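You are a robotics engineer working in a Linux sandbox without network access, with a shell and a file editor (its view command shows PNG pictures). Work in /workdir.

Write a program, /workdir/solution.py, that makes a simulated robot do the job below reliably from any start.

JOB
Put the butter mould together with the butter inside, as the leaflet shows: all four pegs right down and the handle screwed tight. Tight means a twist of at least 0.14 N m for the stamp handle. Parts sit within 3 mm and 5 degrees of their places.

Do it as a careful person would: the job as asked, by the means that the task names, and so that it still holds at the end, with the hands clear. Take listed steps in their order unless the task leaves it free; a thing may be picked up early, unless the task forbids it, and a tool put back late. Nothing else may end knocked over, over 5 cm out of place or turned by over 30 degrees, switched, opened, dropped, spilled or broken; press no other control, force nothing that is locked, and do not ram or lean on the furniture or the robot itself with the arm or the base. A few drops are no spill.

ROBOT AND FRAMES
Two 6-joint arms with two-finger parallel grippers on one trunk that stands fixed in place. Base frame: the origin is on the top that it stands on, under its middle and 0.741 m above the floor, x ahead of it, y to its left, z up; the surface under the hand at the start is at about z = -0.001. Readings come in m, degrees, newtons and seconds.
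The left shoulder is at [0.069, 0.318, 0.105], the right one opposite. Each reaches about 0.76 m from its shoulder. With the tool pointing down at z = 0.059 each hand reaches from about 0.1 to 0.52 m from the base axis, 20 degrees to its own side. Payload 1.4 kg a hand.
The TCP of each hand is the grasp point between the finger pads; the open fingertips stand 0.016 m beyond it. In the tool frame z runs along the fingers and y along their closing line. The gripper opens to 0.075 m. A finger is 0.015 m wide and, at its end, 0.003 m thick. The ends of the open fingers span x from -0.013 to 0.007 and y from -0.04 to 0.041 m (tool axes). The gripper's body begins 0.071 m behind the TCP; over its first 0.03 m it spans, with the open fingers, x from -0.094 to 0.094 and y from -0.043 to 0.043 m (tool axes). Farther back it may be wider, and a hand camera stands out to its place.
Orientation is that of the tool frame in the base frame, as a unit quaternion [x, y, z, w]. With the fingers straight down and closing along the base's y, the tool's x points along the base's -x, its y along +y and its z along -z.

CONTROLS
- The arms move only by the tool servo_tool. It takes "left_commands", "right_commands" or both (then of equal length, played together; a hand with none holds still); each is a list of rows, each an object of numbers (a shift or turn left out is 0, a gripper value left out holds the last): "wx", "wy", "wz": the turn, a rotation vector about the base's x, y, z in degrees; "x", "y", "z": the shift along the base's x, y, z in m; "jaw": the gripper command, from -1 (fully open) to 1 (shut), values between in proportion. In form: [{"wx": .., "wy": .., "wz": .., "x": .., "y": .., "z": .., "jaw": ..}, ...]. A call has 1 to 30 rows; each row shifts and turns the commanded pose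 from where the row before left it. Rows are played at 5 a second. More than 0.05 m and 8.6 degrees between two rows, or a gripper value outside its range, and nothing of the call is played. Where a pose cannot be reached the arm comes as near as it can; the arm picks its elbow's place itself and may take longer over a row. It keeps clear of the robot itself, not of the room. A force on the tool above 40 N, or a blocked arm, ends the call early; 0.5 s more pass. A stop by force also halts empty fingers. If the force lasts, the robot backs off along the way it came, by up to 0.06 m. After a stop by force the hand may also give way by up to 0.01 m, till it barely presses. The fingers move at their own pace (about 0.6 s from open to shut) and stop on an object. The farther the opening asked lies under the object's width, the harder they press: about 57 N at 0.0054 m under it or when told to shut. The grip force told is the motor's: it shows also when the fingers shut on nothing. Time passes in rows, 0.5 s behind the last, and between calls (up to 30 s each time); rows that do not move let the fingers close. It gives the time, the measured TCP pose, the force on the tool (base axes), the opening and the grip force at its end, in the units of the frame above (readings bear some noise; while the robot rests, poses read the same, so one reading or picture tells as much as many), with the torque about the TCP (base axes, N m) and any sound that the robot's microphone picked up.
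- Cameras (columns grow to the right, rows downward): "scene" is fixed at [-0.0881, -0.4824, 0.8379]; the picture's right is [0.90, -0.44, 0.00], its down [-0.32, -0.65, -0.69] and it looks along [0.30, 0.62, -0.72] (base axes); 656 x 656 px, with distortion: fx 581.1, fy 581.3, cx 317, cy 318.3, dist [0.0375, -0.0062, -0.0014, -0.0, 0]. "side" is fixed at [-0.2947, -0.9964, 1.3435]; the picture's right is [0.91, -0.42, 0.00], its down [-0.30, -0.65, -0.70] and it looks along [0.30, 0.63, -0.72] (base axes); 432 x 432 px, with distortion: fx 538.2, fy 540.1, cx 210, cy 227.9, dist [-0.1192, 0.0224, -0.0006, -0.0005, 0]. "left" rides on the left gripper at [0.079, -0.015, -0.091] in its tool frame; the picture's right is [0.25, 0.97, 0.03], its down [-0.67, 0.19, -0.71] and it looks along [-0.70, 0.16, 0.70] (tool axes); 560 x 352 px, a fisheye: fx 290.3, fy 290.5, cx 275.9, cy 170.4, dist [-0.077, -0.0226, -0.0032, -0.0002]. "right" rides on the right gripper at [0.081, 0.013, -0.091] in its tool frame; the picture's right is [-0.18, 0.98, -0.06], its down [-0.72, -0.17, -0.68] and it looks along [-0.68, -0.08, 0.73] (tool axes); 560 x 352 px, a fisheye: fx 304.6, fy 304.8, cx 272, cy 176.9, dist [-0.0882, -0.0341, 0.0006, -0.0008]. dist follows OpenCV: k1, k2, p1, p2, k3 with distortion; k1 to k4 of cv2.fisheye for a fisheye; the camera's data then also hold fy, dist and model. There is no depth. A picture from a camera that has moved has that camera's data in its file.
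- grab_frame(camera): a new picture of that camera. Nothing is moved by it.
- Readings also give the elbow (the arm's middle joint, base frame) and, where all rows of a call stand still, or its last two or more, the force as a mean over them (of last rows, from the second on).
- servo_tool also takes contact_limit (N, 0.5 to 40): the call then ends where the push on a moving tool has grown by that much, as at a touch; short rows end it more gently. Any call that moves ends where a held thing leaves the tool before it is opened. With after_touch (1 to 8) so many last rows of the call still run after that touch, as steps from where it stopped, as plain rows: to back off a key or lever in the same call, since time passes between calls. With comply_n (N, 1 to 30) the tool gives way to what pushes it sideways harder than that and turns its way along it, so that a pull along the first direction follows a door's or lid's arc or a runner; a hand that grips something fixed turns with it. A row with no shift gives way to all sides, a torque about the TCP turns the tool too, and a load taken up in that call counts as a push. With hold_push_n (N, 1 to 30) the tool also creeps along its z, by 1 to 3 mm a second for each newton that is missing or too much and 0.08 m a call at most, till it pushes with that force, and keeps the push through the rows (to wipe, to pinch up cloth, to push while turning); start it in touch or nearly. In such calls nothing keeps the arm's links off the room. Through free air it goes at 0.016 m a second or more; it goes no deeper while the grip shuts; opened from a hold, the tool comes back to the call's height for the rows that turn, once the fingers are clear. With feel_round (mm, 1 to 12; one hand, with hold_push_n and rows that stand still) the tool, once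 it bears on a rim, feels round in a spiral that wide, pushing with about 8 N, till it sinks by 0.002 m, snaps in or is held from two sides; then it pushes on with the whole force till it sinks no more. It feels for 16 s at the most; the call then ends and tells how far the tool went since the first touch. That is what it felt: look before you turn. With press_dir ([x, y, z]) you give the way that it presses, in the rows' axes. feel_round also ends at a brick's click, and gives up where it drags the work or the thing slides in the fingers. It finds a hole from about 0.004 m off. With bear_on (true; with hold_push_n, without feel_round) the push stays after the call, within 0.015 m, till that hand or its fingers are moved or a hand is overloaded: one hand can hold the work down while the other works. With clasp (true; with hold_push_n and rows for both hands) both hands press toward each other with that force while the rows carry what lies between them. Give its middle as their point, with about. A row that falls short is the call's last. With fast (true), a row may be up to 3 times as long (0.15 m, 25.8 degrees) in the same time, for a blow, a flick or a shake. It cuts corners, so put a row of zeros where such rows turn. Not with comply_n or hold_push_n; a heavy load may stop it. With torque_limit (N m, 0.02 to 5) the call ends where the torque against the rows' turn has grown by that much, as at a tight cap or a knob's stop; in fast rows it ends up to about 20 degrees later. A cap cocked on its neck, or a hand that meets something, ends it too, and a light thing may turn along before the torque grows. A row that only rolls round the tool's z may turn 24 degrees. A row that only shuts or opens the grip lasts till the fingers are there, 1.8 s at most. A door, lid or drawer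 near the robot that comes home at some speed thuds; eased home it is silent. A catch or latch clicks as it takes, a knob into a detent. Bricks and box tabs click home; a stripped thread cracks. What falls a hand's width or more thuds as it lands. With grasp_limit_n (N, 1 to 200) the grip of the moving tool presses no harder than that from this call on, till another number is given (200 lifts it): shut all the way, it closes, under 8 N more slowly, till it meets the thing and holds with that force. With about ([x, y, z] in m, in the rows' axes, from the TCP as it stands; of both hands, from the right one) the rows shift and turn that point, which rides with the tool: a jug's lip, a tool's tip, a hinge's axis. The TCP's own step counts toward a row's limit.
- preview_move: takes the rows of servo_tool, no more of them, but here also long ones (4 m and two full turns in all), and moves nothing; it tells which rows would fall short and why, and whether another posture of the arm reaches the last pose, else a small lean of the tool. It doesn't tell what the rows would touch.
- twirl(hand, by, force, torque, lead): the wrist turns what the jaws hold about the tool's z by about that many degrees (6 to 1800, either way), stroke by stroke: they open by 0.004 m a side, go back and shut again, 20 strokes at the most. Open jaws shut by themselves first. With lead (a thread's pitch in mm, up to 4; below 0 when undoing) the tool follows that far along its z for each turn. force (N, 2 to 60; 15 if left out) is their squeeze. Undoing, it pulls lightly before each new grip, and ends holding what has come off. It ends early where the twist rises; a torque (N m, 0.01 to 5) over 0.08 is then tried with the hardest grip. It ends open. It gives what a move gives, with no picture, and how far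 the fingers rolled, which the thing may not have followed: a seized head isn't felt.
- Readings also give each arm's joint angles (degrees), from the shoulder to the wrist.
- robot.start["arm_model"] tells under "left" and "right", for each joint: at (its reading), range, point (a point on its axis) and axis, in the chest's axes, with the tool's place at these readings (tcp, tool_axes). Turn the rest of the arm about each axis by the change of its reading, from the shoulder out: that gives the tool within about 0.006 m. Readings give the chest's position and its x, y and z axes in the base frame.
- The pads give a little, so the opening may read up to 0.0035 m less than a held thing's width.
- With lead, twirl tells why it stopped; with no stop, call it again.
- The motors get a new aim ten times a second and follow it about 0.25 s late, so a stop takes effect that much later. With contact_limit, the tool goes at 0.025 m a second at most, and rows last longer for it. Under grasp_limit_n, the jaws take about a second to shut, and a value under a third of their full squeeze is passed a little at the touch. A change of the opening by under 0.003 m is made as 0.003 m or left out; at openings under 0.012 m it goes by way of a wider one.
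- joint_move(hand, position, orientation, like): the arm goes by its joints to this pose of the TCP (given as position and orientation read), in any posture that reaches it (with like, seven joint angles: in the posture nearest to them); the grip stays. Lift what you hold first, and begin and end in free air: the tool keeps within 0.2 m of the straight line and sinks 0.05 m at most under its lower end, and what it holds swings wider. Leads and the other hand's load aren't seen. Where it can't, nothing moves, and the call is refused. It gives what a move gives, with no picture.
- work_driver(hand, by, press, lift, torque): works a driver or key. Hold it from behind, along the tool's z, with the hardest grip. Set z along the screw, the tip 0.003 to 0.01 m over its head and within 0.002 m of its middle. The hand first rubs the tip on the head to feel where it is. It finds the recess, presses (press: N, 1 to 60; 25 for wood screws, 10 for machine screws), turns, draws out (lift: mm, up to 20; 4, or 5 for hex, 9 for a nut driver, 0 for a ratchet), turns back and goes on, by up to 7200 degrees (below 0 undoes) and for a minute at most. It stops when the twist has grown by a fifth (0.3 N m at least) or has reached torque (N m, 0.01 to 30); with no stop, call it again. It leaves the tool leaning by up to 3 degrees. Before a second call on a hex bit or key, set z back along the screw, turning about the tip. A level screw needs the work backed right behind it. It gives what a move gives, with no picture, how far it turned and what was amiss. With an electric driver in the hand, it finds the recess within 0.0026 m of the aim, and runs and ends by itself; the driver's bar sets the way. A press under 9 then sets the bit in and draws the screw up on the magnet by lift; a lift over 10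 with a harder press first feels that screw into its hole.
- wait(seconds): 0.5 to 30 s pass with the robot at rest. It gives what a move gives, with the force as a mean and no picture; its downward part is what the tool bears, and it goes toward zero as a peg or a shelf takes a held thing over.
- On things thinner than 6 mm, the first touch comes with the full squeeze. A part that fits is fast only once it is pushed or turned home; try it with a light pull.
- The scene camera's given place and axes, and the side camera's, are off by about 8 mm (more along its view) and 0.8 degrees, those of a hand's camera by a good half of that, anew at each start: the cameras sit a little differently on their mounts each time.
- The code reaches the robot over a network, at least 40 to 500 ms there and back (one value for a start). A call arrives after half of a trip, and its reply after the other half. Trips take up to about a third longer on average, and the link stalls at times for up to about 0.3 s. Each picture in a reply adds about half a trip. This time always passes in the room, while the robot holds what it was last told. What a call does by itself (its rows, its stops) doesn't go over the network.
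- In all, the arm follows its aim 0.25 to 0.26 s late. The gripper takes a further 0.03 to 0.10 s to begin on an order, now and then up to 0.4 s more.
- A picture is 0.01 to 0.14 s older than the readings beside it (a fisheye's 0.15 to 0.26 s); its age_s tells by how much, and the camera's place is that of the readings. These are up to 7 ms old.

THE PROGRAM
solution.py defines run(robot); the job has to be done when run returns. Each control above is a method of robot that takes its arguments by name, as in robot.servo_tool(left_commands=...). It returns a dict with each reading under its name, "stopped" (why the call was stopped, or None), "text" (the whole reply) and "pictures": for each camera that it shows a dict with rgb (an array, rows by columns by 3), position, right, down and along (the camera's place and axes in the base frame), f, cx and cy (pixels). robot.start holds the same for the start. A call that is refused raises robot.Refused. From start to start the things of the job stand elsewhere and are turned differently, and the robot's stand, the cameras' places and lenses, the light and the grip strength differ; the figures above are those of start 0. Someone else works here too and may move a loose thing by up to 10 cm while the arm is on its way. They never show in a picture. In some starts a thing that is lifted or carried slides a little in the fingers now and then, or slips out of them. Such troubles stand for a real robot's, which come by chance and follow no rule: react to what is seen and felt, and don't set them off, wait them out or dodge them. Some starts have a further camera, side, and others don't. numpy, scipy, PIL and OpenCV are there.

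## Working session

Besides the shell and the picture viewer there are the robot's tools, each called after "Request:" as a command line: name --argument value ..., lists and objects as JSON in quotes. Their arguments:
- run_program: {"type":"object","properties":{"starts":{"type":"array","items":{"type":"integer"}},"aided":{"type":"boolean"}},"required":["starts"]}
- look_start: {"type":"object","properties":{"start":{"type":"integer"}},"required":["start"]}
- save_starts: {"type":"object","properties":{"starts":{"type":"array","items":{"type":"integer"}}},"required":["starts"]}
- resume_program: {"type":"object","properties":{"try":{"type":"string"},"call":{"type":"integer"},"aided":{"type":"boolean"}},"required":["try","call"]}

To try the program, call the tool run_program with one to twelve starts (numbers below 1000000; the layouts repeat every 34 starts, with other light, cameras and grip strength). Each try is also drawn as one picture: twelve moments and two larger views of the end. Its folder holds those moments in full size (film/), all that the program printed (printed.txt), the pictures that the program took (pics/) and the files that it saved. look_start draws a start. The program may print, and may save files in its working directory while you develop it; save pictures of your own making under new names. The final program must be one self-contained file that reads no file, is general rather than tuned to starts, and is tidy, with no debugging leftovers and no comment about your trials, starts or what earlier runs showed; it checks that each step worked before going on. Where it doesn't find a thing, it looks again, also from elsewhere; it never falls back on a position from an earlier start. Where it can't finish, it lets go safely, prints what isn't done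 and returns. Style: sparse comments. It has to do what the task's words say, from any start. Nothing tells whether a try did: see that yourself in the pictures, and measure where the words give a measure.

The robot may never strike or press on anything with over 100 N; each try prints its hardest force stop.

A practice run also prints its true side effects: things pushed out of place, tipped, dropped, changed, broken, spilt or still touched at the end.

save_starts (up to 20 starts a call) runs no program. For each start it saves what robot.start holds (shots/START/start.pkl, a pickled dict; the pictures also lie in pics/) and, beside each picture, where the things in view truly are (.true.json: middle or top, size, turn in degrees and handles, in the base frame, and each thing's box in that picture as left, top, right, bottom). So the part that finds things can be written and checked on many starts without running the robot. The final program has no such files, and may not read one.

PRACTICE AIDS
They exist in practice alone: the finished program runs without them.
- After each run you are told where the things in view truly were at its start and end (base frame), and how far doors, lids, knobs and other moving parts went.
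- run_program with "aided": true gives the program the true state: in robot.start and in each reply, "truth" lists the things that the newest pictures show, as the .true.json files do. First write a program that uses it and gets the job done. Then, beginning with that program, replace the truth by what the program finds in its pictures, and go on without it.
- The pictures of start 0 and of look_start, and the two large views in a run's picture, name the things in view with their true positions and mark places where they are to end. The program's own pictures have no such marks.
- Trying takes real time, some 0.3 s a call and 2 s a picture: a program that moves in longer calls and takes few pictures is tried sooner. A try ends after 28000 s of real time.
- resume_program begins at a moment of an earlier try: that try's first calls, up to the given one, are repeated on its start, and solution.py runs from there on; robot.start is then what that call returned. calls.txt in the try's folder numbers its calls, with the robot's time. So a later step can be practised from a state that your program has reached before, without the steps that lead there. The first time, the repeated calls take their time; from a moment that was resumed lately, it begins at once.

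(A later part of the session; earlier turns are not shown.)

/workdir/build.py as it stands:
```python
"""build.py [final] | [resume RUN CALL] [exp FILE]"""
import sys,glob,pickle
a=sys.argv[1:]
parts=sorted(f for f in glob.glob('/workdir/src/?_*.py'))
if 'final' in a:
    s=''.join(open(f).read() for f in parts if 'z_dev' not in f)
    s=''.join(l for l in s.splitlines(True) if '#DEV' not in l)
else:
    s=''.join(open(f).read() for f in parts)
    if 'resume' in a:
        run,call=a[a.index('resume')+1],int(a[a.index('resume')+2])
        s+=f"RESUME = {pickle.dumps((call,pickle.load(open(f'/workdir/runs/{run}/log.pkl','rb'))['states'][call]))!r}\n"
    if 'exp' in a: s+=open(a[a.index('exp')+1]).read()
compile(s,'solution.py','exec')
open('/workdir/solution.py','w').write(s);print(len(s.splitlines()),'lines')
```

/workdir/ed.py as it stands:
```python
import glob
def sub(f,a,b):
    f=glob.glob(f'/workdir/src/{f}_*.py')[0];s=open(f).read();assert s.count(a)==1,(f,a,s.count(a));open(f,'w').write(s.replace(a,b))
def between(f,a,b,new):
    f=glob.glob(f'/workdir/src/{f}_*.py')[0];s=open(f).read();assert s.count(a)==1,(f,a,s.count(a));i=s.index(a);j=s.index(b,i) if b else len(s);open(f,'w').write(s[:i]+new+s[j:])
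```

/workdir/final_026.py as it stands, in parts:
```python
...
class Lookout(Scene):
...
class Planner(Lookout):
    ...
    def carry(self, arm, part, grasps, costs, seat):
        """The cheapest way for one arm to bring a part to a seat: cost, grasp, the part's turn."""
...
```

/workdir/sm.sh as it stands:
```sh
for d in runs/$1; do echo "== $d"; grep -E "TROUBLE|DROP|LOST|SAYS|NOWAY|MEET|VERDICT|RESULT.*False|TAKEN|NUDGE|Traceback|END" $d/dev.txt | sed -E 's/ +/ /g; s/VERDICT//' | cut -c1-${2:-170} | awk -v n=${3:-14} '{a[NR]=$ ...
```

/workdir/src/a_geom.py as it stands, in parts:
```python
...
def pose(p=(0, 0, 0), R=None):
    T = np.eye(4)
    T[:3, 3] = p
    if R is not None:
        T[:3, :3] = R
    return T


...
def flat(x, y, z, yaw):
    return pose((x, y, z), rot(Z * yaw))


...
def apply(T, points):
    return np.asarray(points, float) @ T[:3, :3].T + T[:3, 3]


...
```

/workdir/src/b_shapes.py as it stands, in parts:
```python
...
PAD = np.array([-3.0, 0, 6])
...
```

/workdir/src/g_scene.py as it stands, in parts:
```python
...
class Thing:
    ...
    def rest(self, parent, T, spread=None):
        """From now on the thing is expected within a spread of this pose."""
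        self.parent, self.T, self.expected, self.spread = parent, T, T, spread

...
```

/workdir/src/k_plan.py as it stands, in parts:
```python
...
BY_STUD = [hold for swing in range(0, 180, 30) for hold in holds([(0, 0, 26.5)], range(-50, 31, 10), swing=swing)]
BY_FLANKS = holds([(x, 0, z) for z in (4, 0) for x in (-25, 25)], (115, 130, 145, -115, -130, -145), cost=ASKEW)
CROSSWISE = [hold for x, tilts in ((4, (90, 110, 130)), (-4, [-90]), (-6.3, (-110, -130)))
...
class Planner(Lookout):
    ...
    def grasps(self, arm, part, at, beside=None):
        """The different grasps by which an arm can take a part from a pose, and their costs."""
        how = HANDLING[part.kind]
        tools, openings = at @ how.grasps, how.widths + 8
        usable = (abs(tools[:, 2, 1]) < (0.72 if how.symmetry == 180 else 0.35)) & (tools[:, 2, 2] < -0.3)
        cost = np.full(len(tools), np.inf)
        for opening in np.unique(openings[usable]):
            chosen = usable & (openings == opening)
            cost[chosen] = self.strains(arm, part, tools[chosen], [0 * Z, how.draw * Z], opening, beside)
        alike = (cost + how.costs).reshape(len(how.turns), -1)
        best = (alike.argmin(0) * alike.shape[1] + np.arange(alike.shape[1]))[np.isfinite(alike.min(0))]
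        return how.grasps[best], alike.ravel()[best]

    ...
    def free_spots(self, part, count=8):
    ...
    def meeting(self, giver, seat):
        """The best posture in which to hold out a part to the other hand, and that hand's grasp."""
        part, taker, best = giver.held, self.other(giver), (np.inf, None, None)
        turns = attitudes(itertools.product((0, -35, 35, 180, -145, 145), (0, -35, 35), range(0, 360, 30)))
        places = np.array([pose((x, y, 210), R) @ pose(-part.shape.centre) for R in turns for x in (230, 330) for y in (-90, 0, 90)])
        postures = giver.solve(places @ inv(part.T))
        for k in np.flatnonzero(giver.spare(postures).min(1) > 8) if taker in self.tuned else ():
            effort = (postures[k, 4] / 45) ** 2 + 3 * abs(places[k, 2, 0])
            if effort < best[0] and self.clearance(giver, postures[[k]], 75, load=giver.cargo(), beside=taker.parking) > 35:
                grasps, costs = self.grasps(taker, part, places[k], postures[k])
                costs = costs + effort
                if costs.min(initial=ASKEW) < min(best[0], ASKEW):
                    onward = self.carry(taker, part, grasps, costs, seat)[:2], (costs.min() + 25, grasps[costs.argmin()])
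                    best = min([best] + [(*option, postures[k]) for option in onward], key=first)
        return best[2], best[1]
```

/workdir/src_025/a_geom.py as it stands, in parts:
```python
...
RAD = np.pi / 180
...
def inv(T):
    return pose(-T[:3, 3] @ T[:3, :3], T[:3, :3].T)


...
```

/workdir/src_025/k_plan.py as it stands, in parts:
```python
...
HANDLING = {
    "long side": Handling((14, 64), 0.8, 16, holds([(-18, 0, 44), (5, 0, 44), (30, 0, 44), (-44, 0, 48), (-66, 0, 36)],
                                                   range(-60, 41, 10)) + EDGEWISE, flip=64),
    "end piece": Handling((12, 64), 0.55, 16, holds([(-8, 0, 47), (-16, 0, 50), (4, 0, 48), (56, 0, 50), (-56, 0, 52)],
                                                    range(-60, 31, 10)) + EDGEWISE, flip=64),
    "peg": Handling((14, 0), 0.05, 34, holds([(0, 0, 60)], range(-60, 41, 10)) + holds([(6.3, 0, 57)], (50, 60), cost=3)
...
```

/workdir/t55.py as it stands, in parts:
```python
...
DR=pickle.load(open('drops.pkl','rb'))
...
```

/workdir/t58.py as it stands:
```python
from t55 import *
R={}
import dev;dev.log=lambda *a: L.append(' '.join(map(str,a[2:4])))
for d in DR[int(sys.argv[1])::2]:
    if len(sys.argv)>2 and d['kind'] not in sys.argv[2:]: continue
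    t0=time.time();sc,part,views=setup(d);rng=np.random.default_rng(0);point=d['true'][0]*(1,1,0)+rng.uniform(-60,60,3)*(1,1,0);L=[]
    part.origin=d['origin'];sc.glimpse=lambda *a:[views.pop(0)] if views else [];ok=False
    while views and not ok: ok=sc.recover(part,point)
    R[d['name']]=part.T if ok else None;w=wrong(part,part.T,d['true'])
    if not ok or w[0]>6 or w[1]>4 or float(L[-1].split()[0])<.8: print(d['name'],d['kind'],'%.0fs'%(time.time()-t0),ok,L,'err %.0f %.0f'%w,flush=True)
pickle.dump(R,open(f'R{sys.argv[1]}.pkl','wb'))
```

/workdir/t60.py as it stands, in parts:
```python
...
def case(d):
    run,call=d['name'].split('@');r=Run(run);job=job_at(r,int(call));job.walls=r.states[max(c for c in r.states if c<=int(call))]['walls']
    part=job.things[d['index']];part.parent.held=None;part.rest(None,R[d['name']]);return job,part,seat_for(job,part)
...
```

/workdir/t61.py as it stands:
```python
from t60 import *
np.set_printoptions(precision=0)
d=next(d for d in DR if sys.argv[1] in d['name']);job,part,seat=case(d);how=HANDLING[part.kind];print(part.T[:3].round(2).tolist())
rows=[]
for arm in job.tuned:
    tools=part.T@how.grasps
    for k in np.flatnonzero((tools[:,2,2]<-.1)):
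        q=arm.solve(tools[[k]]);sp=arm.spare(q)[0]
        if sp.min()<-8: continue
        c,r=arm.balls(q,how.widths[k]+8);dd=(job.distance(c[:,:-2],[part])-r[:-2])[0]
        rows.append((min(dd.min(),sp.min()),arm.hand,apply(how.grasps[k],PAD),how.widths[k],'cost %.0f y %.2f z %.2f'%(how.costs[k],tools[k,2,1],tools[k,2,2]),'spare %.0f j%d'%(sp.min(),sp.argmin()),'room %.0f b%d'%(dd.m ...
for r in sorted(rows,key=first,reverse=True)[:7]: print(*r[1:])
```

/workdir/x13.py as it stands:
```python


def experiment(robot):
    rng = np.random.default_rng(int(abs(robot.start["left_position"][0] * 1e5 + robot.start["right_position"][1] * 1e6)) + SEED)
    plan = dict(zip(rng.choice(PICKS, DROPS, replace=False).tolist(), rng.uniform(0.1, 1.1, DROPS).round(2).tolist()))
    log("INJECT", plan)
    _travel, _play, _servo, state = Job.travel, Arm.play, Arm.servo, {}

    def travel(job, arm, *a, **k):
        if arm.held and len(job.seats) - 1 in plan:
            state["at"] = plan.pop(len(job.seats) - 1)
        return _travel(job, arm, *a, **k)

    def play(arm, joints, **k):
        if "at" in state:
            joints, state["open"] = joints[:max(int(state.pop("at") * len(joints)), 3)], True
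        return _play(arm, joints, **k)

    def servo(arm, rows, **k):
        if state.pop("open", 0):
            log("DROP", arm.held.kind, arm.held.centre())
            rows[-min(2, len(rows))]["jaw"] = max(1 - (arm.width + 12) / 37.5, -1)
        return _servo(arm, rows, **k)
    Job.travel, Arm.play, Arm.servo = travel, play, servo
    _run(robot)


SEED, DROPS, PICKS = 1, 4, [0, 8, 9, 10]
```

```bash
cd /workdir && python3 - <<'E'
from ed import *
sub('k','(0.72 if how.symmetry','(0.88 if how.symmetry')
sub('k','(115, 130, 145, -115, -130, -145)','(115, 130, 150, 180, -150, -130, -115)')
E
cat > t62.py <<'E'
from t60 import *
np.set_printoptions(precision=0)
d=next(d for d in DR if '@435' in d['name']);job,part,seat=case(d);how=HANDLING[part.kind];arm=job.arms[0];T0=part.T
for spot in job.free_spots(part,2):
  for yaw in (0,60,120):
    T=flat(*spot,yaw)@pose(-T0[:3,3]*(1,1,0))@T0
    print(spot,yaw,[sorted(set((np.arctan2(-g[:,2,0],-g[:,2,2])/RAD).round().tolist())) for a in job.arms for g in [job.grasps(a,part,T)[0]]])
for k in range(54,68):
    g=how.grasps[k];part.rest(arm,inv(g));arm.held=part;print(apply(g,PAD),round(np.arctan2(-g[2,0],-g[2,2])/RAD),job.meeting(arm,seat)[0])
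E
python3 t62.py; python3 t60.py 0 6@110
```

```text
[ 290. -300.    0.] 0 [[-180.0, 150.0], [-180.0, 150.0]]
[ 290. -300.    0.] 60 [[], [-180.0, 150.0]]
[ 290. -300.    0.] 120 [[], [-180.0, 150.0]]
[ 470. -330.    0.] 0 [[], [-180.0]]
[ 470. -330.    0.] 60 [[], [-180.0, 150.0]]
[ 470. -330.    0.] 120 [[], [-180.0, 150.0]]
[-25.   0.   4.] -115 [-43.  38. -13. -26. -77.  61.]
[-25.   0.   4.] -130 None
[-25.   0.   4.] -150 None
[-25.   0.   4.] -180 None
[-25.   0.   4.] 150 None
[-25.   0.   4.] 130 [ -78.  -44.   68. -118.   27.  -23.]
[-25.   0.   4.] 115 [-59. -46.  59. -98.  -0.   4.]
[25.  0.  4.] -115 [-24.  -7.  42. -74. -74. 101.]
[25.  0.  4.] -130 None
[25.  0.  4.] -150 None
[25.  0.  4.] -180 None
[25.  0.  4.] 150 None
[25.  0.  4.] 130 [ -58.    3.   46. -143.    6.  -24.]
[25.  0.  4.] 115 [-39. -56.  68. -95. -21.   1.]
025_start6@110 long side t123 daring 0  left tilt -150 cost 6.7 None meet [-35. -26.  25. -44.  -7. -61.] 8s
```

```bash
cd /workdir && python3 - <<'E'
from ed import *
sub('k','(115, 130, 150, 180, -150, -130, -115)','(130, 140, 150, 180)')
sub('k','(0, -35, 35), range(0, 360, 30)','(0, -30, 30, -65, 65), range(0, 360, 30)')
E
sed -i 's/range(54,68)/range(54,62)/' t62.py; python3 t62.py; sed -i 's/^SEED.*/SEED, DROPS, PICKS = 2, 4, [0, 1, 2, 3, 5, 9, 10, 10]/' x13.py; python3 build.py exp x13.py
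```

```text
[ 290. -300.    0.] 0 [[-180.0], [-180.0]]
[ 290. -300.    0.] 60 [[], [-180.0]]
[ 290. -300.    0.] 120 [[], [-180.0]]
[ 470. -330.    0.] 0 [[], [-180.0]]
[ 470. -330.    0.] 60 [[], [-180.0]]
[ 470. -330.    0.] 120 [[], [-180.0]]
[-25.   0.   4.] -130 [ -7.  -3.  34. -58. -60. 103.]
[-25.   0.   4.] -140 [-33.  35. -10. -46. -72.  95.]
[-25.   0.   4.] -150 [ -54.  -39.   71. -135.   -6.   19.]
[-25.   0.   4.] -180 [-55. -52.  46. -68.   3. -10.]
[25.  0.  4.] -130 [ -4.  -6.  26. -40. -61.  96.]
[25.  0.  4.] -140 [ -2.  -3.  30. -45. -71.  94.]
[25.  0.  4.] -150 [ -69.   -9.   68. -162.   10.   17.]
[25.  0.  4.] -180 [-49. -60.  58. -72.  -3. -12.]
2451 lines
```

Request:
run_program --starts '[2,3,7,14,16,17,18,20,21,22,23,24]' --aided true

```text
start 2: the program ran to its end; ended at 1864 s after 763 calls; force stops 0; side effects: none; picture: runs/027_start2/film.png
truly, at the start (base frame, m): mould board middle [0.274, 0.203, 0.01], turned 173.0 degrees; long side middle [0.216, 0.497, 0.037], turned 50.0 degrees; long side middle [0.255, 0.463, 0.037], turned 50.0 degrees; end piece middle [0.137, 0.564, 0.037], turned 50.0 degrees; end piece middle [0.176, 0.53, 0.037], turned 50.0 degrees; peg middle [0.191, 0.004, 0.035], turned 152.0 degrees; peg middle [0.161, -0.03, 0.035], turned 64.0 degrees; peg middle [0.13, -0.065, 0.035], turned -2.0 degrees; peg middle [0.1, -0.099, 0.035], turned -95.0 degrees; butter block middle [0.35, -0.026, 0.025], turned -83.0 degrees; butter stamp middle [0.471, -0.031, 0.011], turned -166.0 degrees; stamp handle middle [0.42, 0.389, 0.011], turned 151.0 degrees; butter tile middle [0.351, -0.037, -0.001], turned -86.0 degrees; leaflet middle [0.705, 0.269, 0.128], turned -96.0 degrees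; slotted holder middle [0.196, 0.514, 0.006], turned -130.0 degrees; peg holder middle [0.146, -0.048, 0.013], turned -131.0 degrees
truly, at the end (base frame, m): mould board middle [0.274, 0.202, 0.01], turned 173.0 degrees; long side middle [0.269, 0.166, 0.047], turned -7.0 degrees; long side middle [0.278, 0.239, 0.047], turned -7.0 degrees; end piece middle [0.336, 0.194, 0.047], turned 83.0 degrees; end piece middle [0.212, 0.21, 0.047], turned 83.0 degrees; peg middle [0.202, 0.248, 0.063], turned 128.0 degrees; peg middle [0.194, 0.175, 0.063], turned 38.0 degrees; peg middle [0.345, 0.157, 0.063], turned 9.0 degrees; peg middle [0.353, 0.229, 0.063], turned -119.0 degrees; butter block middle [0.274, 0.203, 0.047], turned -5.0 degrees; butter stamp middle [0.273, 0.203, 0.085], turned -8.0 degrees; stamp handle middle [0.273, 0.203, 0.111], turned 153.0 degrees; slotted holder middle [0.196, 0.514, 0.006], turned -130.0 degrees; apple cider bottle middle [0.315, -0.782, 0.07], turned -91.0 degrees; cherry cider bottle middle [0.244, -0.882, 0.07], turned -91.0 degrees
The mould is together and the handle is tight.

start 3: the program ran to its end; ended at 2592 s after 1113 calls; force stops 0; side effects: none; picture: runs/027_start3/film.png
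truly, at the start (base frame, m): mould board middle [0.235, 0.113, 0.011], turned -9.0 degrees; long side middle [0.252, 0.448, 0.038], turned 101.0 degrees; long side middle [0.303, 0.458, 0.038], turned 101.0 degrees; end piece middle [0.149, 0.428, 0.038], turned 101.0 degrees; end piece middle [0.201, 0.438, 0.038], turned 101.0 degrees; peg middle [0.207, -0.13, 0.036], turned 180.0 degrees; peg middle [0.203, -0.176, 0.036], turned -95.0 degrees; peg middle [0.2, -0.222, 0.036], turned -34.0 degrees; peg middle [0.197, -0.268, 0.036], turned -98.0 degrees; butter block middle [0.464, -0.011, 0.026], turned -109.0 degrees; butter stamp middle [0.485, 0.355, 0.012], turned 62.0 degrees; stamp handle middle [0.431, 0.199, 0.012], turned -86.0 degrees; peg holder middle [0.202, -0.199, 0.014], turned -94.0 degrees; slotted holder middle [0.226, 0.443, 0.007], turned -79.0 degrees; butter tile middle [0.448, -0.071, 0.0], turned -102.0 degrees; leaflet middle [0.651, 0.049, 0.129], turned -93.0 degrees
truly, at the end (base frame, m): mould board middle [0.235, 0.113, 0.011], turned -9.0 degrees; long side middle [0.351, -0.334, 0.028], turned -46.0 degrees; long side middle [0.404, -0.261, 0.028], turned 148.0 degrees; end piece middle [0.173, 0.116, 0.048], turned 82.0 degrees; end piece middle [0.323, -0.254, 0.028], turned 51.0 degrees; peg middle [0.207, -0.13, 0.036], turned 180.0 degrees; peg middle [0.203, -0.176, 0.036], turned -95.0 degrees; peg middle [0.2, -0.222, 0.036], turned -34.0 degrees; peg middle [0.197, -0.268, 0.036], turned -98.0 degrees; butter block middle [0.464, -0.011, 0.026], turned -109.0 degrees; butter stamp middle [0.485, 0.355, 0.012], turned 62.0 degrees; stamp handle middle [0.431, 0.199, 0.012], turned -86.0 degrees; slotted holder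 middle [0.228, 0.443, 0.007], turned -79.0 degrees; peg holder middle [0.202, -0.199, 0.014], turned -94.0 degrees
Giving up: the board is not to be found.
Not done: end piece not in its place, peg not in its place, peg not in its place, peg not in its place, peg not in its place, butter not in its place, stamp not in its place, handle not in its place, handle not tight.

start 7: the program ran to its end; ended at 2085 s after 814 calls; force stops 0; side effects: none; picture: runs/027_start7/film.png
truly, at the start (base frame, m): mould board middle [0.252, 0.21, 0.006], turned 76.0 degrees; long side middle [0.326, 0.517, 0.033], turned 121.0 degrees; long side middle [0.371, 0.544, 0.033], turned 121.0 degrees; end piece middle [0.238, 0.462, 0.033], turned 121.0 degrees; end piece middle [0.282, 0.49, 0.033], turned 121.0 degrees; peg middle [0.272, -0.075, 0.031], turned 101.0 degrees; peg middle [0.267, -0.12, 0.031], turned 6.0 degrees; peg middle [0.263, -0.166, 0.031], turned 170.0 degrees; peg middle [0.258, -0.212, 0.031], turned -146.0 degrees; butter block middle [0.418, -0.08, 0.019], turned 63.0 degrees; butter stamp middle [0.472, 0.281, 0.007], turned -174.0 degrees; stamp handle middle [0.453, 0.347, 0.006], turned -78.0 degrees; slotted holder middle [0.304, 0.503, 0.002], turned -59.0 degrees; peg holder middle [0.265, -0.143, 0.009], turned -96.0 degrees; butter tile middle [0.429, 0.009, -0.005], turned -84.0 degrees
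truly, at the end (base frame, m): mould board middle [0.253, 0.211, 0.006], turned 76.0 degrees; long side middle [0.217, 0.221, 0.043], turned -104.0 degrees; long side middle [0.288, 0.202, 0.043], turned -104.0 degrees; end piece middle [0.268, 0.271, 0.043], turned -15.0 degrees; end piece middle [0.238, 0.151, 0.043], turned 166.0 degrees; peg middle [0.269, 0.129, 0.059], turned -27.0 degrees; peg middle [0.306, 0.276, 0.059], turned -30.0 degrees; peg middle [0.236, 0.295, 0.059], turned 30.0 degrees; peg middle [0.199, 0.147, 0.059], turned -59.0 degrees; butter block middle [0.251, 0.211, 0.043], turned 77.0 degrees; butter stamp middle [0.251, 0.21, 0.081], turned -103.0 degrees; stamp handle middle [0.251, 0.21, 0.106], turned 121.0 degrees; slotted holder middle [0.304, 0.503, 0.002], turned -59.0 degrees; peg holder middle [0.265, -0.144, 0.009], turned -96.0 degrees
The mould is together and the handle is tight.

start 14: the program ran to its end; ended at 569 s after 206 calls; force stops 0; side effects: none; picture: runs/027_start14/film.png
truly, at the start (base frame, m): mould board middle [0.328, -0.213, 0.007], turned -83.0 degrees; long side middle [0.221, 0.097, 0.034], turned 130.0 degrees; long side middle [0.261, 0.13, 0.034], turned 130.0 degrees; end piece middle [0.141, 0.031, 0.034], turned 130.0 degrees; end piece middle [0.181, 0.064, 0.034], turned 130.0 degrees; peg middle [0.173, -0.405, 0.032], turned 78.0 degrees; peg middle [0.171, -0.451, 0.032], turned 124.0 degrees; peg middle [0.169, -0.497, 0.032], turned -84.0 degrees; peg middle [0.167, -0.543, 0.032], turned 44.0 degrees; butter block middle [0.525, -0.51, 0.019], turned 14.0 degrees; butter stamp middle [0.511, -0.354, 0.008], turned -95.0 degrees; stamp handle middle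 [0.404, 0.038, 0.008], turned -155.0 degrees; lid middle [0.662, 0.274, 0.118], turned -92.0 degrees; butter tile middle [0.445, -0.524, -0.004], turned -87.0 degrees; stoneware jar middle [0.662, 0.274, 0.053], turned -92.0 degrees; slotted holder middle [0.201, 0.081, 0.003], turned -50.0 degrees
truly, at the end (base frame, m): mould board middle [0.328, -0.213, 0.007], turned -83.0 degrees; long side middle [0.293, 0.048, 0.028], turned 139.0 degrees; long side middle [0.265, 0.134, 0.035], turned 130.0 degrees; end piece middle [0.142, 0.032, 0.034], turned 130.0 degrees; end piece middle [0.182, 0.065, 0.034], turned 130.0 degrees; peg middle [0.173, -0.405, 0.032], turned 78.0 degrees; peg middle [0.171, -0.451, 0.032], turned 124.0 degrees; peg middle [0.169, -0.497, 0.032], turned -84.0 degrees; peg middle [0.167, -0.543, 0.032], turned 44.0 degrees; butter block middle [0.525, -0.51, 0.019], turned 14.0 degrees; butter stamp middle [0.511, -0.354, 0.008], turned -95.0 degrees; stamp handle middle [0.404, 0.038, 0.008], turned -155.0 degrees; peg holder middle [0.17, -0.474, 0.01], turned -93.0 degrees; butter tile middle [0.445, -0.524, -0.004], turned -87.0 degrees
Giving up: there is no free way for the arm.
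Not done: long side not in its place, end piece not in its place, long side not in its place, end piece not in its place, peg not in its place, peg not in its place, peg not in its place, peg not in its place, butter not in its place, stamp not in its place, handle not in its place, handle not tight.

start 16: the program ran to its end; ended at 1766 s after 723 calls; force stops 0; side effects: none; picture: runs/027_start16/film.png
truly, at the start (base frame, m): mould board middle [0.294, 0.145, 0.01], turned -89.0 degrees; long side middle [0.283, 0.395, 0.037], turned 97.0 degrees; long side middle [0.334, 0.403, 0.037], turned 98.0 degrees; end piece middle [0.18, 0.38, 0.037], turned 98.0 degrees; end piece middle [0.231, 0.388, 0.037], turned 98.0 degrees; peg middle [0.189, -0.11, 0.035], turned -30.0 degrees; peg middle [0.197, -0.155, 0.035], turned -180.0 degrees; peg middle [0.205, -0.2, 0.035], turned 97.0 degrees; peg middle [0.213, -0.245, 0.035], turned -148.0 degrees; butter block middle [0.142, 0.02, 0.017], turned -66.0 degrees; butter stamp middle [0.452, 0.058, 0.011], turned 110.0 degrees; stamp handle middle [0.466, 0.185, 0.01], turned -69.0 degrees; butter tile middle [0.418, -0.152, -0.001], turned -66.0 degrees; slotted holder middle [0.257, 0.392, 0.006], turned -82.0 degrees; peg holder middle [0.201, -0.177, 0.013], turned -80.0 degrees; leaflet middle [0.651, 0.107, 0.127], turned -81.0 degrees
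truly, at the end (base frame, m): mould board middle [0.295, 0.145, 0.01], turned -89.0 degrees; long side middle [0.258, 0.146, 0.047], turned 90.0 degrees; long side middle [0.331, 0.146, 0.047], turned 90.0 degrees; end piece middle [0.295, 0.208, 0.047], turned 0.0 degrees; end piece middle [0.296, 0.083, 0.047], turned -180.0 degrees; peg middle [0.331, 0.07, 0.063], turned -162.0 degrees; peg middle [0.33, 0.222, 0.063], turned 49.0 degrees; peg middle [0.258, 0.222, 0.063], turned 81.0 degrees; peg middle [0.259, 0.07, 0.063], turned 169.0 degrees; butter block middle [0.295, 0.145, 0.047], turned -89.0 degrees; butter stamp middle [0.295, 0.145, 0.085], turned -89.0 degrees; stamp handle middle [0.295, 0.145, 0.11], turned -100.0 degrees; slotted holder middle [0.257, 0.392, 0.006], turned -82.0 degrees
The mould is together and the handle is tight.

start 17: the program ran to its end; ended at 2250 s after 837 calls; force stops 0; side effects: none; picture: runs/027_start17/film.png
truly, at the start (base frame, m): mould board middle [0.32, 0.201, 0.014], turned -168.0 degrees; long side middle [0.658, 0.18, 0.041], turned 24.0 degrees; long side middle [0.679, 0.133, 0.041], turned 24.0 degrees; end piece middle [0.615, 0.275, 0.041], turned 24.0 degrees; end piece middle [0.636, 0.228, 0.041], turned 24.0 degrees; peg middle [0.251, -0.027, 0.039], turned -48.0 degrees; peg middle [0.218, -0.059, 0.039], turned -169.0 degrees; peg middle [0.185, -0.091, 0.039], turned -89.0 degrees; peg middle [0.152, -0.123, 0.039], turned 68.0 degrees; butter block middle [0.107, 0.139, 0.021], turned 14.0 degrees; butter stamp middle [0.33, -0.092, 0.023], turned 44.0 degrees; stamp handle middle [0.483, 0.077, 0.015], turned 36.0 degrees; peg holder middle [0.202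, -0.075, 0.017], turned -136.0 degrees; leaflet middle [0.554, -0.174, 0.132], turned -134.0 degrees; butter tile middle [0.391, -0.062, 0.003], turned -151.0 degrees; slotted holder middle [0.647, 0.204, 0.01], turned -156.0 degrees
truly, at the end (base frame, m): mould board middle [0.319, 0.201, 0.014], turned -168.0 degrees; long side middle [0.326, 0.165, 0.051], turned 12.0 degrees; long side middle [0.311, 0.237, 0.051], turned 11.0 degrees; end piece middle [0.38, 0.213, 0.051], turned 102.0 degrees; end piece middle [0.258, 0.188, 0.051], turned -79.0 degrees; peg middle [0.385, 0.251, 0.067], turned 128.0 degrees; peg middle [0.4, 0.181, 0.067], turned -141.0 degrees; peg middle [0.251, 0.149, 0.067], turned -94.0 degrees; peg middle [0.237, 0.221, 0.067], turned 65.0 degrees; butter block middle [0.319, 0.201, 0.051], turned -167.0 degrees; butter stamp middle [0.317, 0.2, 0.089], turned 11.0 degrees; stamp handle middle [0.317, 0.2, 0.115], turned 145.0 degrees
The mould is together and the handle is tight.

start 18: the program ran to its end; ended at 2072 s after 846 calls; force stops 0; side effects: none; picture: runs/027_start18/film.png
truly, at the start (base frame, m): mould board middle [0.283, 0.199, 0.014], turned -86.0 degrees; long side middle [0.239, 0.506, 0.041], turned 111.0 degrees; long side middle [0.287, 0.524, 0.041], turned 111.0 degrees; end piece middle [0.142, 0.468, 0.041], turned 111.0 degrees; end piece middle [0.19, 0.487, 0.041], turned 111.0 degrees; peg middle [0.119, 0.009, 0.039], turned 140.0 degrees; peg middle [0.143, -0.03, 0.039], turned 37.0 degrees; peg middle [0.167, -0.07, 0.039], turned -156.0 degrees; peg middle [0.19, -0.109, 0.039], turned 85.0 degrees; butter block middle [0.405, -0.003, 0.029], turned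 164.0 degrees; butter stamp middle [0.432, 0.279, 0.015], turned -177.0 degrees; stamp handle middle [0.444, 0.375, 0.015], turned 20.0 degrees; leaflet middle [0.658, 0.26, 0.131], turned -85.0 degrees; butter tile middle [0.427, -0.038, 0.003], turned -22.0 degrees; slotted holder middle [0.214, 0.496, 0.01], turned -69.0 degrees; peg holder middle [0.155, -0.05, 0.017], turned -59.0 degrees
truly, at the end (base frame, m): mould board middle [0.283, 0.199, 0.014], turned -87.0 degrees; long side middle [0.247, 0.198, 0.051], turned -87.0 degrees; long side middle [0.32, 0.201, 0.051], turned -87.0 degrees; end piece middle [0.287, 0.138, 0.051], turned -177.0 degrees; end piece middle [0.279, 0.261, 0.051], turned 3.0 degrees; peg middle [0.243, 0.273, 0.067], turned 80.0 degrees; peg middle [0.324, 0.125, 0.067], turned -140.0 degrees; peg middle [0.251, 0.122, 0.067], turned -11.0 degrees; peg middle [0.315, 0.277, 0.067], turned -31.0 degrees; butter block middle [0.283, 0.2, 0.051], turned 94.0 degrees; butter stamp middle [0.283, 0.199, 0.089], turned -89.0 degrees; stamp handle middle [0.283, 0.199, 0.114], turned -161.0 degrees; slotted holder middle [0.214, 0.496, 0.01], turned -69.0 degrees
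The mould is together and the handle is tight.

start 20: the program ran to its end; ended at 2208 s after 867 calls; force stops 0; side effects: none; picture: runs/027_start20/film.png
truly, at the start (base frame, m): mould board middle [0.191, 0.178, 0.013], turned -95.0 degrees; long side middle [0.422, 0.423, 0.04], turned -86.0 degrees; long side middle [0.474, 0.426, 0.04], turned 93.0 degrees; end piece middle [0.318, 0.416, 0.04], turned 93.0 degrees; end piece middle [0.37, 0.419, 0.04], turned 93.0 degrees; peg middle [0.208, -0.092, 0.038], turned -164.0 degrees; peg middle [0.19, -0.135, 0.038], turned 23.0 degrees; peg middle [0.172, -0.177, 0.038], turned 173.0 degrees; peg middle [0.154, -0.219, 0.038], turned -149.0 degrees; butter block middle [0.393, -0.231, 0.02], turned -167.0 degrees; butter stamp middle [0.491, 0.008, 0.014], turned 26.0 degrees; stamp handle middle [0.397, 0.149, 0.014], turned 144.0 degrees; butter tile middle [0.341, -0.124, 0.002], turned -94.0 degrees; slotted holder middle [0.396, 0.421, 0.009], turned -87.0 degrees; peg holder middle [0.181, -0.156, 0.016], turned -113.0 degrees; leaflet middle [0.695, 0.034, 0.131], turned -89.0 degrees
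truly, at the end (base frame, m): mould board middle [0.192, 0.178, 0.013], turned -96.0 degrees; long side middle [0.155, 0.182, 0.05], turned -96.0 degrees; long side middle [0.228, 0.173, 0.05], turned 84.0 degrees; end piece middle [0.198, 0.239, 0.05], turned 175.0 degrees; end piece middle [0.185, 0.116, 0.05], turned 173.0 degrees; peg middle [0.235, 0.249, 0.066], turned -80.0 degrees; peg middle [0.163, 0.257, 0.066], turned 40.0 degrees; peg middle [0.219, 0.098, 0.066], turned -112.0 degrees; peg middle [0.148, 0.106, 0.066], turned -173.0 degrees; butter block middle [0.193, 0.179, 0.05], turned -95.0 degrees; butter stamp middle [0.191, 0.178, 0.088], turned 85.0 degrees; stamp handle middle [0.191, 0.178, 0.114], turned 135.0 degrees; slotted holder middle [0.397, 0.421, 0.009], turned -87.0 degrees; apple cider bottle middle [0.259, -0.875, 0.073], turned -94.0 degrees
The mould is together and the handle is tight.

start 21: the program ran to its end; ended at 1844 s after 762 calls; force stops 2, the hardest at 48 N; side effects: none; picture: runs/027_start21/film.png
truly, at the start (base frame, m): mould board middle [0.342, 0.204, 0.011], turned -93.0 degrees; long side middle [0.303, 0.468, 0.038], turned 80.0 degrees; long side middle [0.355, 0.459, 0.038], turned -99.0 degrees; end piece middle [0.201, 0.485, 0.038], turned 80.0 degrees; end piece middle [0.252, 0.477, 0.038], turned 80.0 degrees; peg middle [0.194, -0.05, 0.036], turned -43.0 degrees; peg middle [0.18, -0.094, 0.036], turned 94.0 degrees; peg middle [0.166, -0.137, 0.036], turned 176.0 degrees; peg middle [0.152, -0.181, 0.036], turned -163.0 degrees; butter block middle [0.135, 0.12, 0.018], turned 75.0 degrees; butter stamp middle [0.507, 0.116, 0.012], turned -123.0 degrees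; stamp handle middle [0.506, 0.346, 0.012], turned -29.0 degrees; slotted holder middle [0.278, 0.472, 0.007], turned -100.0 degrees; butter tile middle [0.389, -0.084, 0.0], turned -129.0 degrees; peg holder middle [0.173, -0.115, 0.014], turned -108.0 degrees; leaflet middle [0.706, 0.087, 0.128], turned -100.0 degrees
truly, at the end (base frame, m): mould board middle [0.342, 0.204, 0.011], turned -93.0 degrees; long side middle [0.305, 0.206, 0.048], turned -93.0 degrees; long side middle [0.378, 0.202, 0.048], turned -93.0 degrees; end piece middle [0.338, 0.143, 0.048], turned -3.0 degrees; end piece middle [0.345, 0.265, 0.048], turned -3.0 degrees; peg middle [0.374, 0.127, 0.064], turned 64.0 degrees; peg middle [0.382, 0.278, 0.064], turned 165.0 degrees; peg middle [0.301, 0.13, 0.064], turned -49.0 degrees; peg middle [0.309, 0.282, 0.064], turned 65.0 degrees; butter block middle [0.341, 0.204, 0.048], turned 87.0 degrees; butter stamp middle [0.295, -0.042, 0.012], turned -12.0 degrees; stamp handle middle [0.506, 0.346, 0.012], turned -29.0 degrees; butter tile middle [0.389, -0.084, 0.0], turned -129.0 degrees; peg holder middle [0.173, -0.117, 0.014], turned -107.0 degrees
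Giving up: the stamp does not stay in its place.
Not done: stamp not in its place, handle not in its place, handle not tight.

start 22: the program ran to its end; ended at 814 s after 359 calls; force stops 0; side effects: none; picture: runs/027_start22/film.png
truly, at the start (base frame, m): mould board middle [0.181, 0.092, 0.013], turned 87.0 degrees; long side middle [0.341, 0.347, 0.04], turned 99.0 degrees; long side middle [0.392, 0.355, 0.04], turned 99.0 degrees; end piece middle [0.238, 0.331, 0.04], turned 99.0 degrees; end piece middle [0.29, 0.339, 0.04], turned 99.0 degrees; peg middle [0.26, -0.139, 0.038], turned 62.0 degrees; peg middle [0.232, -0.175, 0.038], turned -3.0 degrees; peg middle [0.203, -0.21, 0.038], turned -175.0 degrees; peg middle [0.174, -0.246, 0.038], turned -98.0 degrees; butter block middle [0.298, -0.347, 0.02], turned -164.0 degrees; butter stamp middle [0.399, 0.007, 0.014], turned -65.0 degrees; stamp handle middle [0.446, 0.225, 0.014], turned -141.0 degrees; slotted holder middle [0.315, 0.343, 0.009], turned -81.0 degrees; butter tile middle [0.348, -0.213, 0.002], turned -93.0 degrees; peg holder middle [0.217, -0.192, 0.016], turned -129.0 degrees; leaflet middle [0.696, 0.06, 0.131], turned -102.0 degrees
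truly, at the end (base frame, m): mould board middle [0.18, 0.092, 0.013], turned 87.0 degrees; long side middle [0.144, 0.093, 0.05], turned 88.0 degrees; long side middle [0.217, 0.09, 0.05], turned 88.0 degrees; end piece middle [0.178, 0.03, 0.05], turned -3.0 degrees; end piece middle [0.182, 0.153, 0.05], turned -2.0 degrees; peg middle [0.259, -0.14, 0.038], turned 63.0 degrees; peg middle [0.23, -0.176, 0.038], turned -3.0 degrees; peg middle [0.215, 0.014, 0.066], turned -18.0 degrees; peg middle [0.051, 0.022, 0.005], turned 50.0 degrees; butter block middle [0.298, -0.347, 0.02], turned -164.0 degrees; butter stamp middle [0.399, 0.007, 0.014], turned -65.0 degrees; stamp handle middle [0.446, 0.225, 0.014], turned -141.0 degrees; slotted holder middle [0.316, 0.343, 0.009], turned -81.0 degrees; peg holder middle [0.215, -0.194, 0.016], turned -129.0 degrees
Giving up: no hand can take the peg.
Not done: peg not in its place, peg not in its place, peg not in its place, butter not in its place, stamp not in its place, handle not in its place, handle not tight.

start 23: the program ran to its end; ended at 1723 s after 742 calls; force stops 0; side effects: none; picture: runs/027_start23/film.png
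truly, at the start (base frame, m): mould board middle [0.299, 0.183, 0.006], turned -86.0 degrees; long side middle [0.268, 0.472, 0.033], turned 83.0 degrees; long side middle [0.32, 0.465, 0.033], turned 83.0 degrees; end piece middle [0.165, 0.485, 0.033], turned 83.0 degrees; end piece middle [0.217, 0.478, 0.033], turned 83.0 degrees; peg middle [0.245, -0.002, 0.031], turned -95.0 degrees; peg middle [0.235, -0.046, 0.031], turned 178.0 degrees; peg middle [0.224, -0.091, 0.031], turned 78.0 degrees; peg middle [0.214, -0.136, 0.031], turned 148.0 degrees; butter block middle [0.13, 0.068, 0.013], turned 108.0 degrees; butter stamp middle [0.454, 0.024, 0.007], turned -102.0 degrees; stamp handle middle [0.533, 0.214, 0.007], turned -45.0 degrees; butter tile middle [0.386, -0.117, -0.005], turned -110.0 degrees; slotted holder middle [0.243, 0.475, 0.002], turned -97.0 degrees; peg holder middle [0.229, -0.069, 0.009], turned -103.0 degrees; leaflet middle [0.702, 0.155, 0.124], turned -99.0 degrees
truly, at the end (base frame, m): mould board middle [0.299, 0.183, 0.006], turned -86.0 degrees; long side middle [0.263, 0.181, 0.043], turned -86.0 degrees; long side middle [0.336, 0.186, 0.043], turned -86.0 degrees; end piece middle [0.295, 0.245, 0.043], turned 4.0 degrees; end piece middle [0.303, 0.121, 0.043], turned 4.0 degrees; peg middle [0.341, 0.11, 0.059], turned 15.0 degrees; peg middle [0.268, 0.105, 0.059], turned 108.0 degrees; peg middle [0.33, 0.262, 0.059], turned 146.0 degrees; peg middle [0.257, 0.257, 0.059], turned 139.0 degrees; butter block middle [0.299, 0.182, 0.043], turned 95.0 degrees; butter stamp middle [0.299, 0.183, 0.081], turned 95.0 degrees; stamp handle middle [0.299, 0.183, 0.107], turned 17.0 degrees; slotted holder middle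 [0.243, 0.475, 0.002], turned -97.0 degrees
The mould is together and the handle is tight.

start 24: the program ran to its end; ended at 1842 s after 690 calls; force stops 0; side effects: none; picture: runs/027_start24/film.png
truly, at the start (base frame, m): mould board middle [0.243, 0.124, 0.013], turned -24.0 degrees; long side middle [0.467, 0.32, 0.04], turned 94.0 degrees; long side middle [0.519, 0.323, 0.04], turned 94.0 degrees; end piece middle [0.364, 0.313, 0.04], turned 94.0 degrees; end piece middle [0.416, 0.317, 0.04], turned 93.0 degrees; peg middle [0.291, -0.186, 0.038], turned -31.0 degrees; peg middle [0.292, -0.232, 0.038], turned 56.0 degrees; peg middle [0.293, -0.278, 0.038], turned -159.0 degrees; peg middle [0.294, -0.324, 0.038], turned -152.0 degrees; butter block middle [0.166, -0.116, 0.02], turned -111.0 degrees; butter stamp middle [0.47, 0.045, 0.014], turned 123.0 degrees; stamp handle middle [0.476, 0.173, 0.014], turned -15.0 degrees; slotted holder middle [0.441, 0.318, 0.009], turned -86.0 degrees; butter tile middle [0.437, -0.21, 0.002], turned -136.0 degrees; peg holder middle [0.293, -0.255, 0.016], turned -89.0 degrees; leaflet middle [0.69, -0.017, 0.131], turned -96.0 degrees
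truly, at the end (base frame, m): mould board middle [0.243, 0.124, 0.013], turned -24.0 degrees; long side middle [0.228, 0.091, 0.05], turned -25.0 degrees; long side middle [0.259, 0.157, 0.05], turned 155.0 degrees; end piece middle [0.186, 0.149, 0.05], turned 65.0 degrees; end piece middle [0.299, 0.098, 0.05], turned -114.0 degrees; peg middle [0.189, 0.189, 0.066], turned 29.0 degrees; peg middle [0.328, 0.125, 0.066], turned -95.0 degrees; peg middle [0.159, 0.122, 0.066], turned -157.0 degrees; peg middle [0.298, 0.059, 0.066], turned 149.0 degrees; butter block middle [0.245, 0.124, 0.05], turned -25.0 degrees; butter stamp middle [0.244, 0.124, 0.088], turned 154.0 degrees; stamp handle middle [0.244, 0.124, 0.114], turned -108.0 degrees; peg holder middle [0.293, -0.256, 0.016], turned -89.0 degrees
The mould is together and the handle is tight.
```

```bash
cd /workdir && cp -r src src_027
grep -c DROP runs/027*/dev.txt | sed 's/.*start//; s/.dev.txt//' | tr '\n' ' '; sh sm.sh '027_start3' 150 22;  sh sm.sh '027_start14' 190 9; sh sm.sh '027_start21' 150 22
```

```text
14:1 16:4 17:4 18:4 2:4 20:4 21:2 22:3 23:3 24:4 3:2 7:4 == runs/027_start3
[104 292s p35 m177] DROP long side [247.2 448.1 73.5]
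[105 297s p35 m177] SAYS servo_tool ['heard: thud'] None
[105 297s p35 m177] LOST long side
[215 512s p61 m381] DROP end piece [147.9 428.7 74. ]
[216 518s p61 m381] LOST end piece
[239 587s p65 m563] MEET [-46.8 -28.3 39.3 -64.4 -12.2 80.9] [-4.3 10.5 32. ] [62.2 0. 9.3]
[358 773s p86 m593] slide? long side 0.49 -> 0.67 [-33.7 0. 0. -0. 0. -0.4] TAKEN
[358 773s p86 m611] slide? end piece 0.17 -> 0.81 [-0.3 31.5 0. 0. -0. -0.5] TAKEN
[368 792s p89 m632] LOST board
[424 931s p110 m695] SAYS servo_tool ["left hand out of reach, approached as far as the arm can: row 3 (row 3: the arm can't take that pose from this 
[455 1006s p122 m731] TROUBLE the board is not to be found
[509 1134s p143 m794] SAYS servo_tool ['left hand out of reach, approached as far as the arm can: row 1 (row 1: joint 4 at its end (1 is at the should
[520 1159s p147 m806] SAYS servo_tool ['left hand out of reach, approached as far as the arm can: row 1 (row 1: joint 4 at its end (1 is at the should
[558 1250s p162 m851] TROUBLE the board is not to be found
[645 1473s p196 m953] TROUBLE the board is not to be found
[699 1595s p218 m1019] SAYS servo_tool ['left hand out of reach, approached as far as the arm can: row 1 (row 1: joint 4 at its end (1 is at the shoul
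[704 1608s p219 m1022] SAYS servo_tool ['the right upper arm leant on something, up to 4 N'] None
[741 1696s p234 m1067] TROUBLE the board is not to be found
[743 1701s p235 m1068] LOST board
[836 1920s p273 m1182] TROUBLE the board is not to be found
[928 2142s p310 m1290] TROUBLE the board is not to be found
[1017 2365s p346 m1395] TROUBLE the board is not to be found
[1113 2592s p384 m1506]  side 428.9/37, side 380.8/23, piece 6.8/180, piece 359.1/30, peg 219.5/0, peg 262.7/0, peg 306.4/0, peg 350.8/0, block 261.3/
[1113 2592s p384 m1506] END cpu 269
... 28
== runs/027_start14
[199 551s p61 m229] DROP long side [215.8 97.8 74.8]
[200 554s p61 m229] LOST long side
[200 554s p61 m229] NOWAY [ 55.1 26.8 -21.2 -7.9 -0.7 61.7] [-65. -14. -14. -8. 0. 0.] [ 3.7 78. ]
[200 554s p61 m229] TROUBLE there is no free way for the arm
[200 554s p61 m229] NOWAY [ 55.1 26.8 -21.2 -7.9 -0.7 61.7] [-65. -14. -14. -8. 0. 0.] [ 3.7 78. ]
[200 554s p61 m229] TROUBLE there is no free way for the arm
[200 554s p61 m229] NOWAY [ 55.1 26.8 -21.2 -7.9 -0.7 61.7] [-65. -14. -14. -8. 0. 0.] [ 3.7 78. ]
[200 554s p61 m229] TROUBLE there is no free way for the arm
[200 554s p61 m229] NOWAY [ 55.1 26.8 -21.2 -7.9 -0.7 61.7] [-65. -14. -14. -8. 0. 0.] [ 3.7 78. ]
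[206 569s p62 m229]  side 266.0/45, side 352.6/33, piece 256.9/57, piece 258.0/57, peg 172.5/0, peg 206.8/0, peg 244.9/0, peg 285.4/0, block 357.3/83, stamp 242.6/12, handle 280.7/85
[206 569s p62 m229] END cpu 69
... 13
== runs/027_start21
[127 360s p41 m181] DROP long side [303.8 467.9 73. ]
[128 363s p41 m181] LOST long side
[131 367s p42 m191] RESULT long side False 0.29/88 [ 2.7 -4. -1.6 1.4 0.2 -0.2] true [ -1.1 -36.1 52. ] t0 err [ -3.9 -68.1 1.6]
[133 371s p43 m201] RESULT long side False 0.40/107 [-3.1 -0.6 1.4 0.5 -0.3 0.2] true [ -1.1 -36.1 52. ] t0 err [ 2.1 -72. -1.4]
[135 374s p44 m211] RESULT long side False 0.40/132 [-7. -2. -2. -1.8 -0.2 -0.1] true [ -1.1 -36.1 52. ] t0 err [ 6. -71.8 2. ]
[149 428s p48 m393] MEET [ -42.4 -18.3 68.8 -137.8 12.6 90.5] [-32.4 10.5 32. ] [23.6 -0. 16.3]
[485 1099s p116 m515] DROP stamp [507.5 114.2 43.4]
[486 1106s p116 m515] LOST stamp
[503 1197s p120 m681] MEET [ -53.9 -39.7 70.5 -126.7 -5.9 15.5] [19.1 -0. -0.4] [ 6.2 -0. 29.2]
[519 1236s p123 m684] LOST stamp
[519 1236s p123 m684] MEET [ -54. -38.7 70. -127.6 -6. 15.4] [21.3 0.8 0.5] [ 6.2 -0. 29.2]
[528 1260s p126 m687] MEET [ -53.8 -38.9 69.8 -127.2 -6.5 15.2] [21.3 1.2 0.1] [ 6.2 -0. 29.2]
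[537 1285s p129 m690] MEET [ -54.6 -39.2 70.5 -127.3 -4.7 15.8] [18. 0.7 -0.1] [ 6.2 -0. 29.2]
[555 1329s p132 m693] LOST stamp
[555 1329s p132 m693] MEET [ -54.1 -38.7 70.7 -128.9 -6. 14.9] [20.2 1. 0.1] [ 6.2 -0. 29.2]
[574 1374s p135 m696] LOST stamp
[574 1374s p135 m696] MEET [ -54.9 -38.6 71.2 -129.7 -4.5 14.9] [19.3 1.6 0.3] [ 6.2 -0. 29.2]
[584 1400s p138 m699] MEET [ -53.8 -38.8 70.1 -127.7 -6.9 14.8] [20.4 1.6 0.2] [ 6.2 -0. 29.2]
[594 1426s p141 m702] MEET [ -55.4 -39. 70.8 -128.3 -3.1 15.6] [19.2 0.9 0.2] [ 6.2 -0. 29.2]
[604 1453s p144 m705] MEET [ -54.6 -38.7 70.8 -128.8 -5.2 15. ] [19.8 1.6 0.1] [ 6.2 -0. 29.2]
[622 1498s p147 m708] LOST stamp
[622 1498s p147 m708] MEET [ -55.5 -39.1 71. -128.4 -3.1 15.5] [18.5 0.9 -0.1] [ 6.2 -0. 29.2]
[762 1844s p172 m732]  side 0.4/180, side 0.7/0, piece 0.8/0, piece 0.2/0, peg 0.8/0, peg 0.7/0, peg 0.6/0, peg 0.7/0, block 1.0/0, stamp 261.2/180, h
[762 1844s p172 m732] END cpu 237
... 42
```

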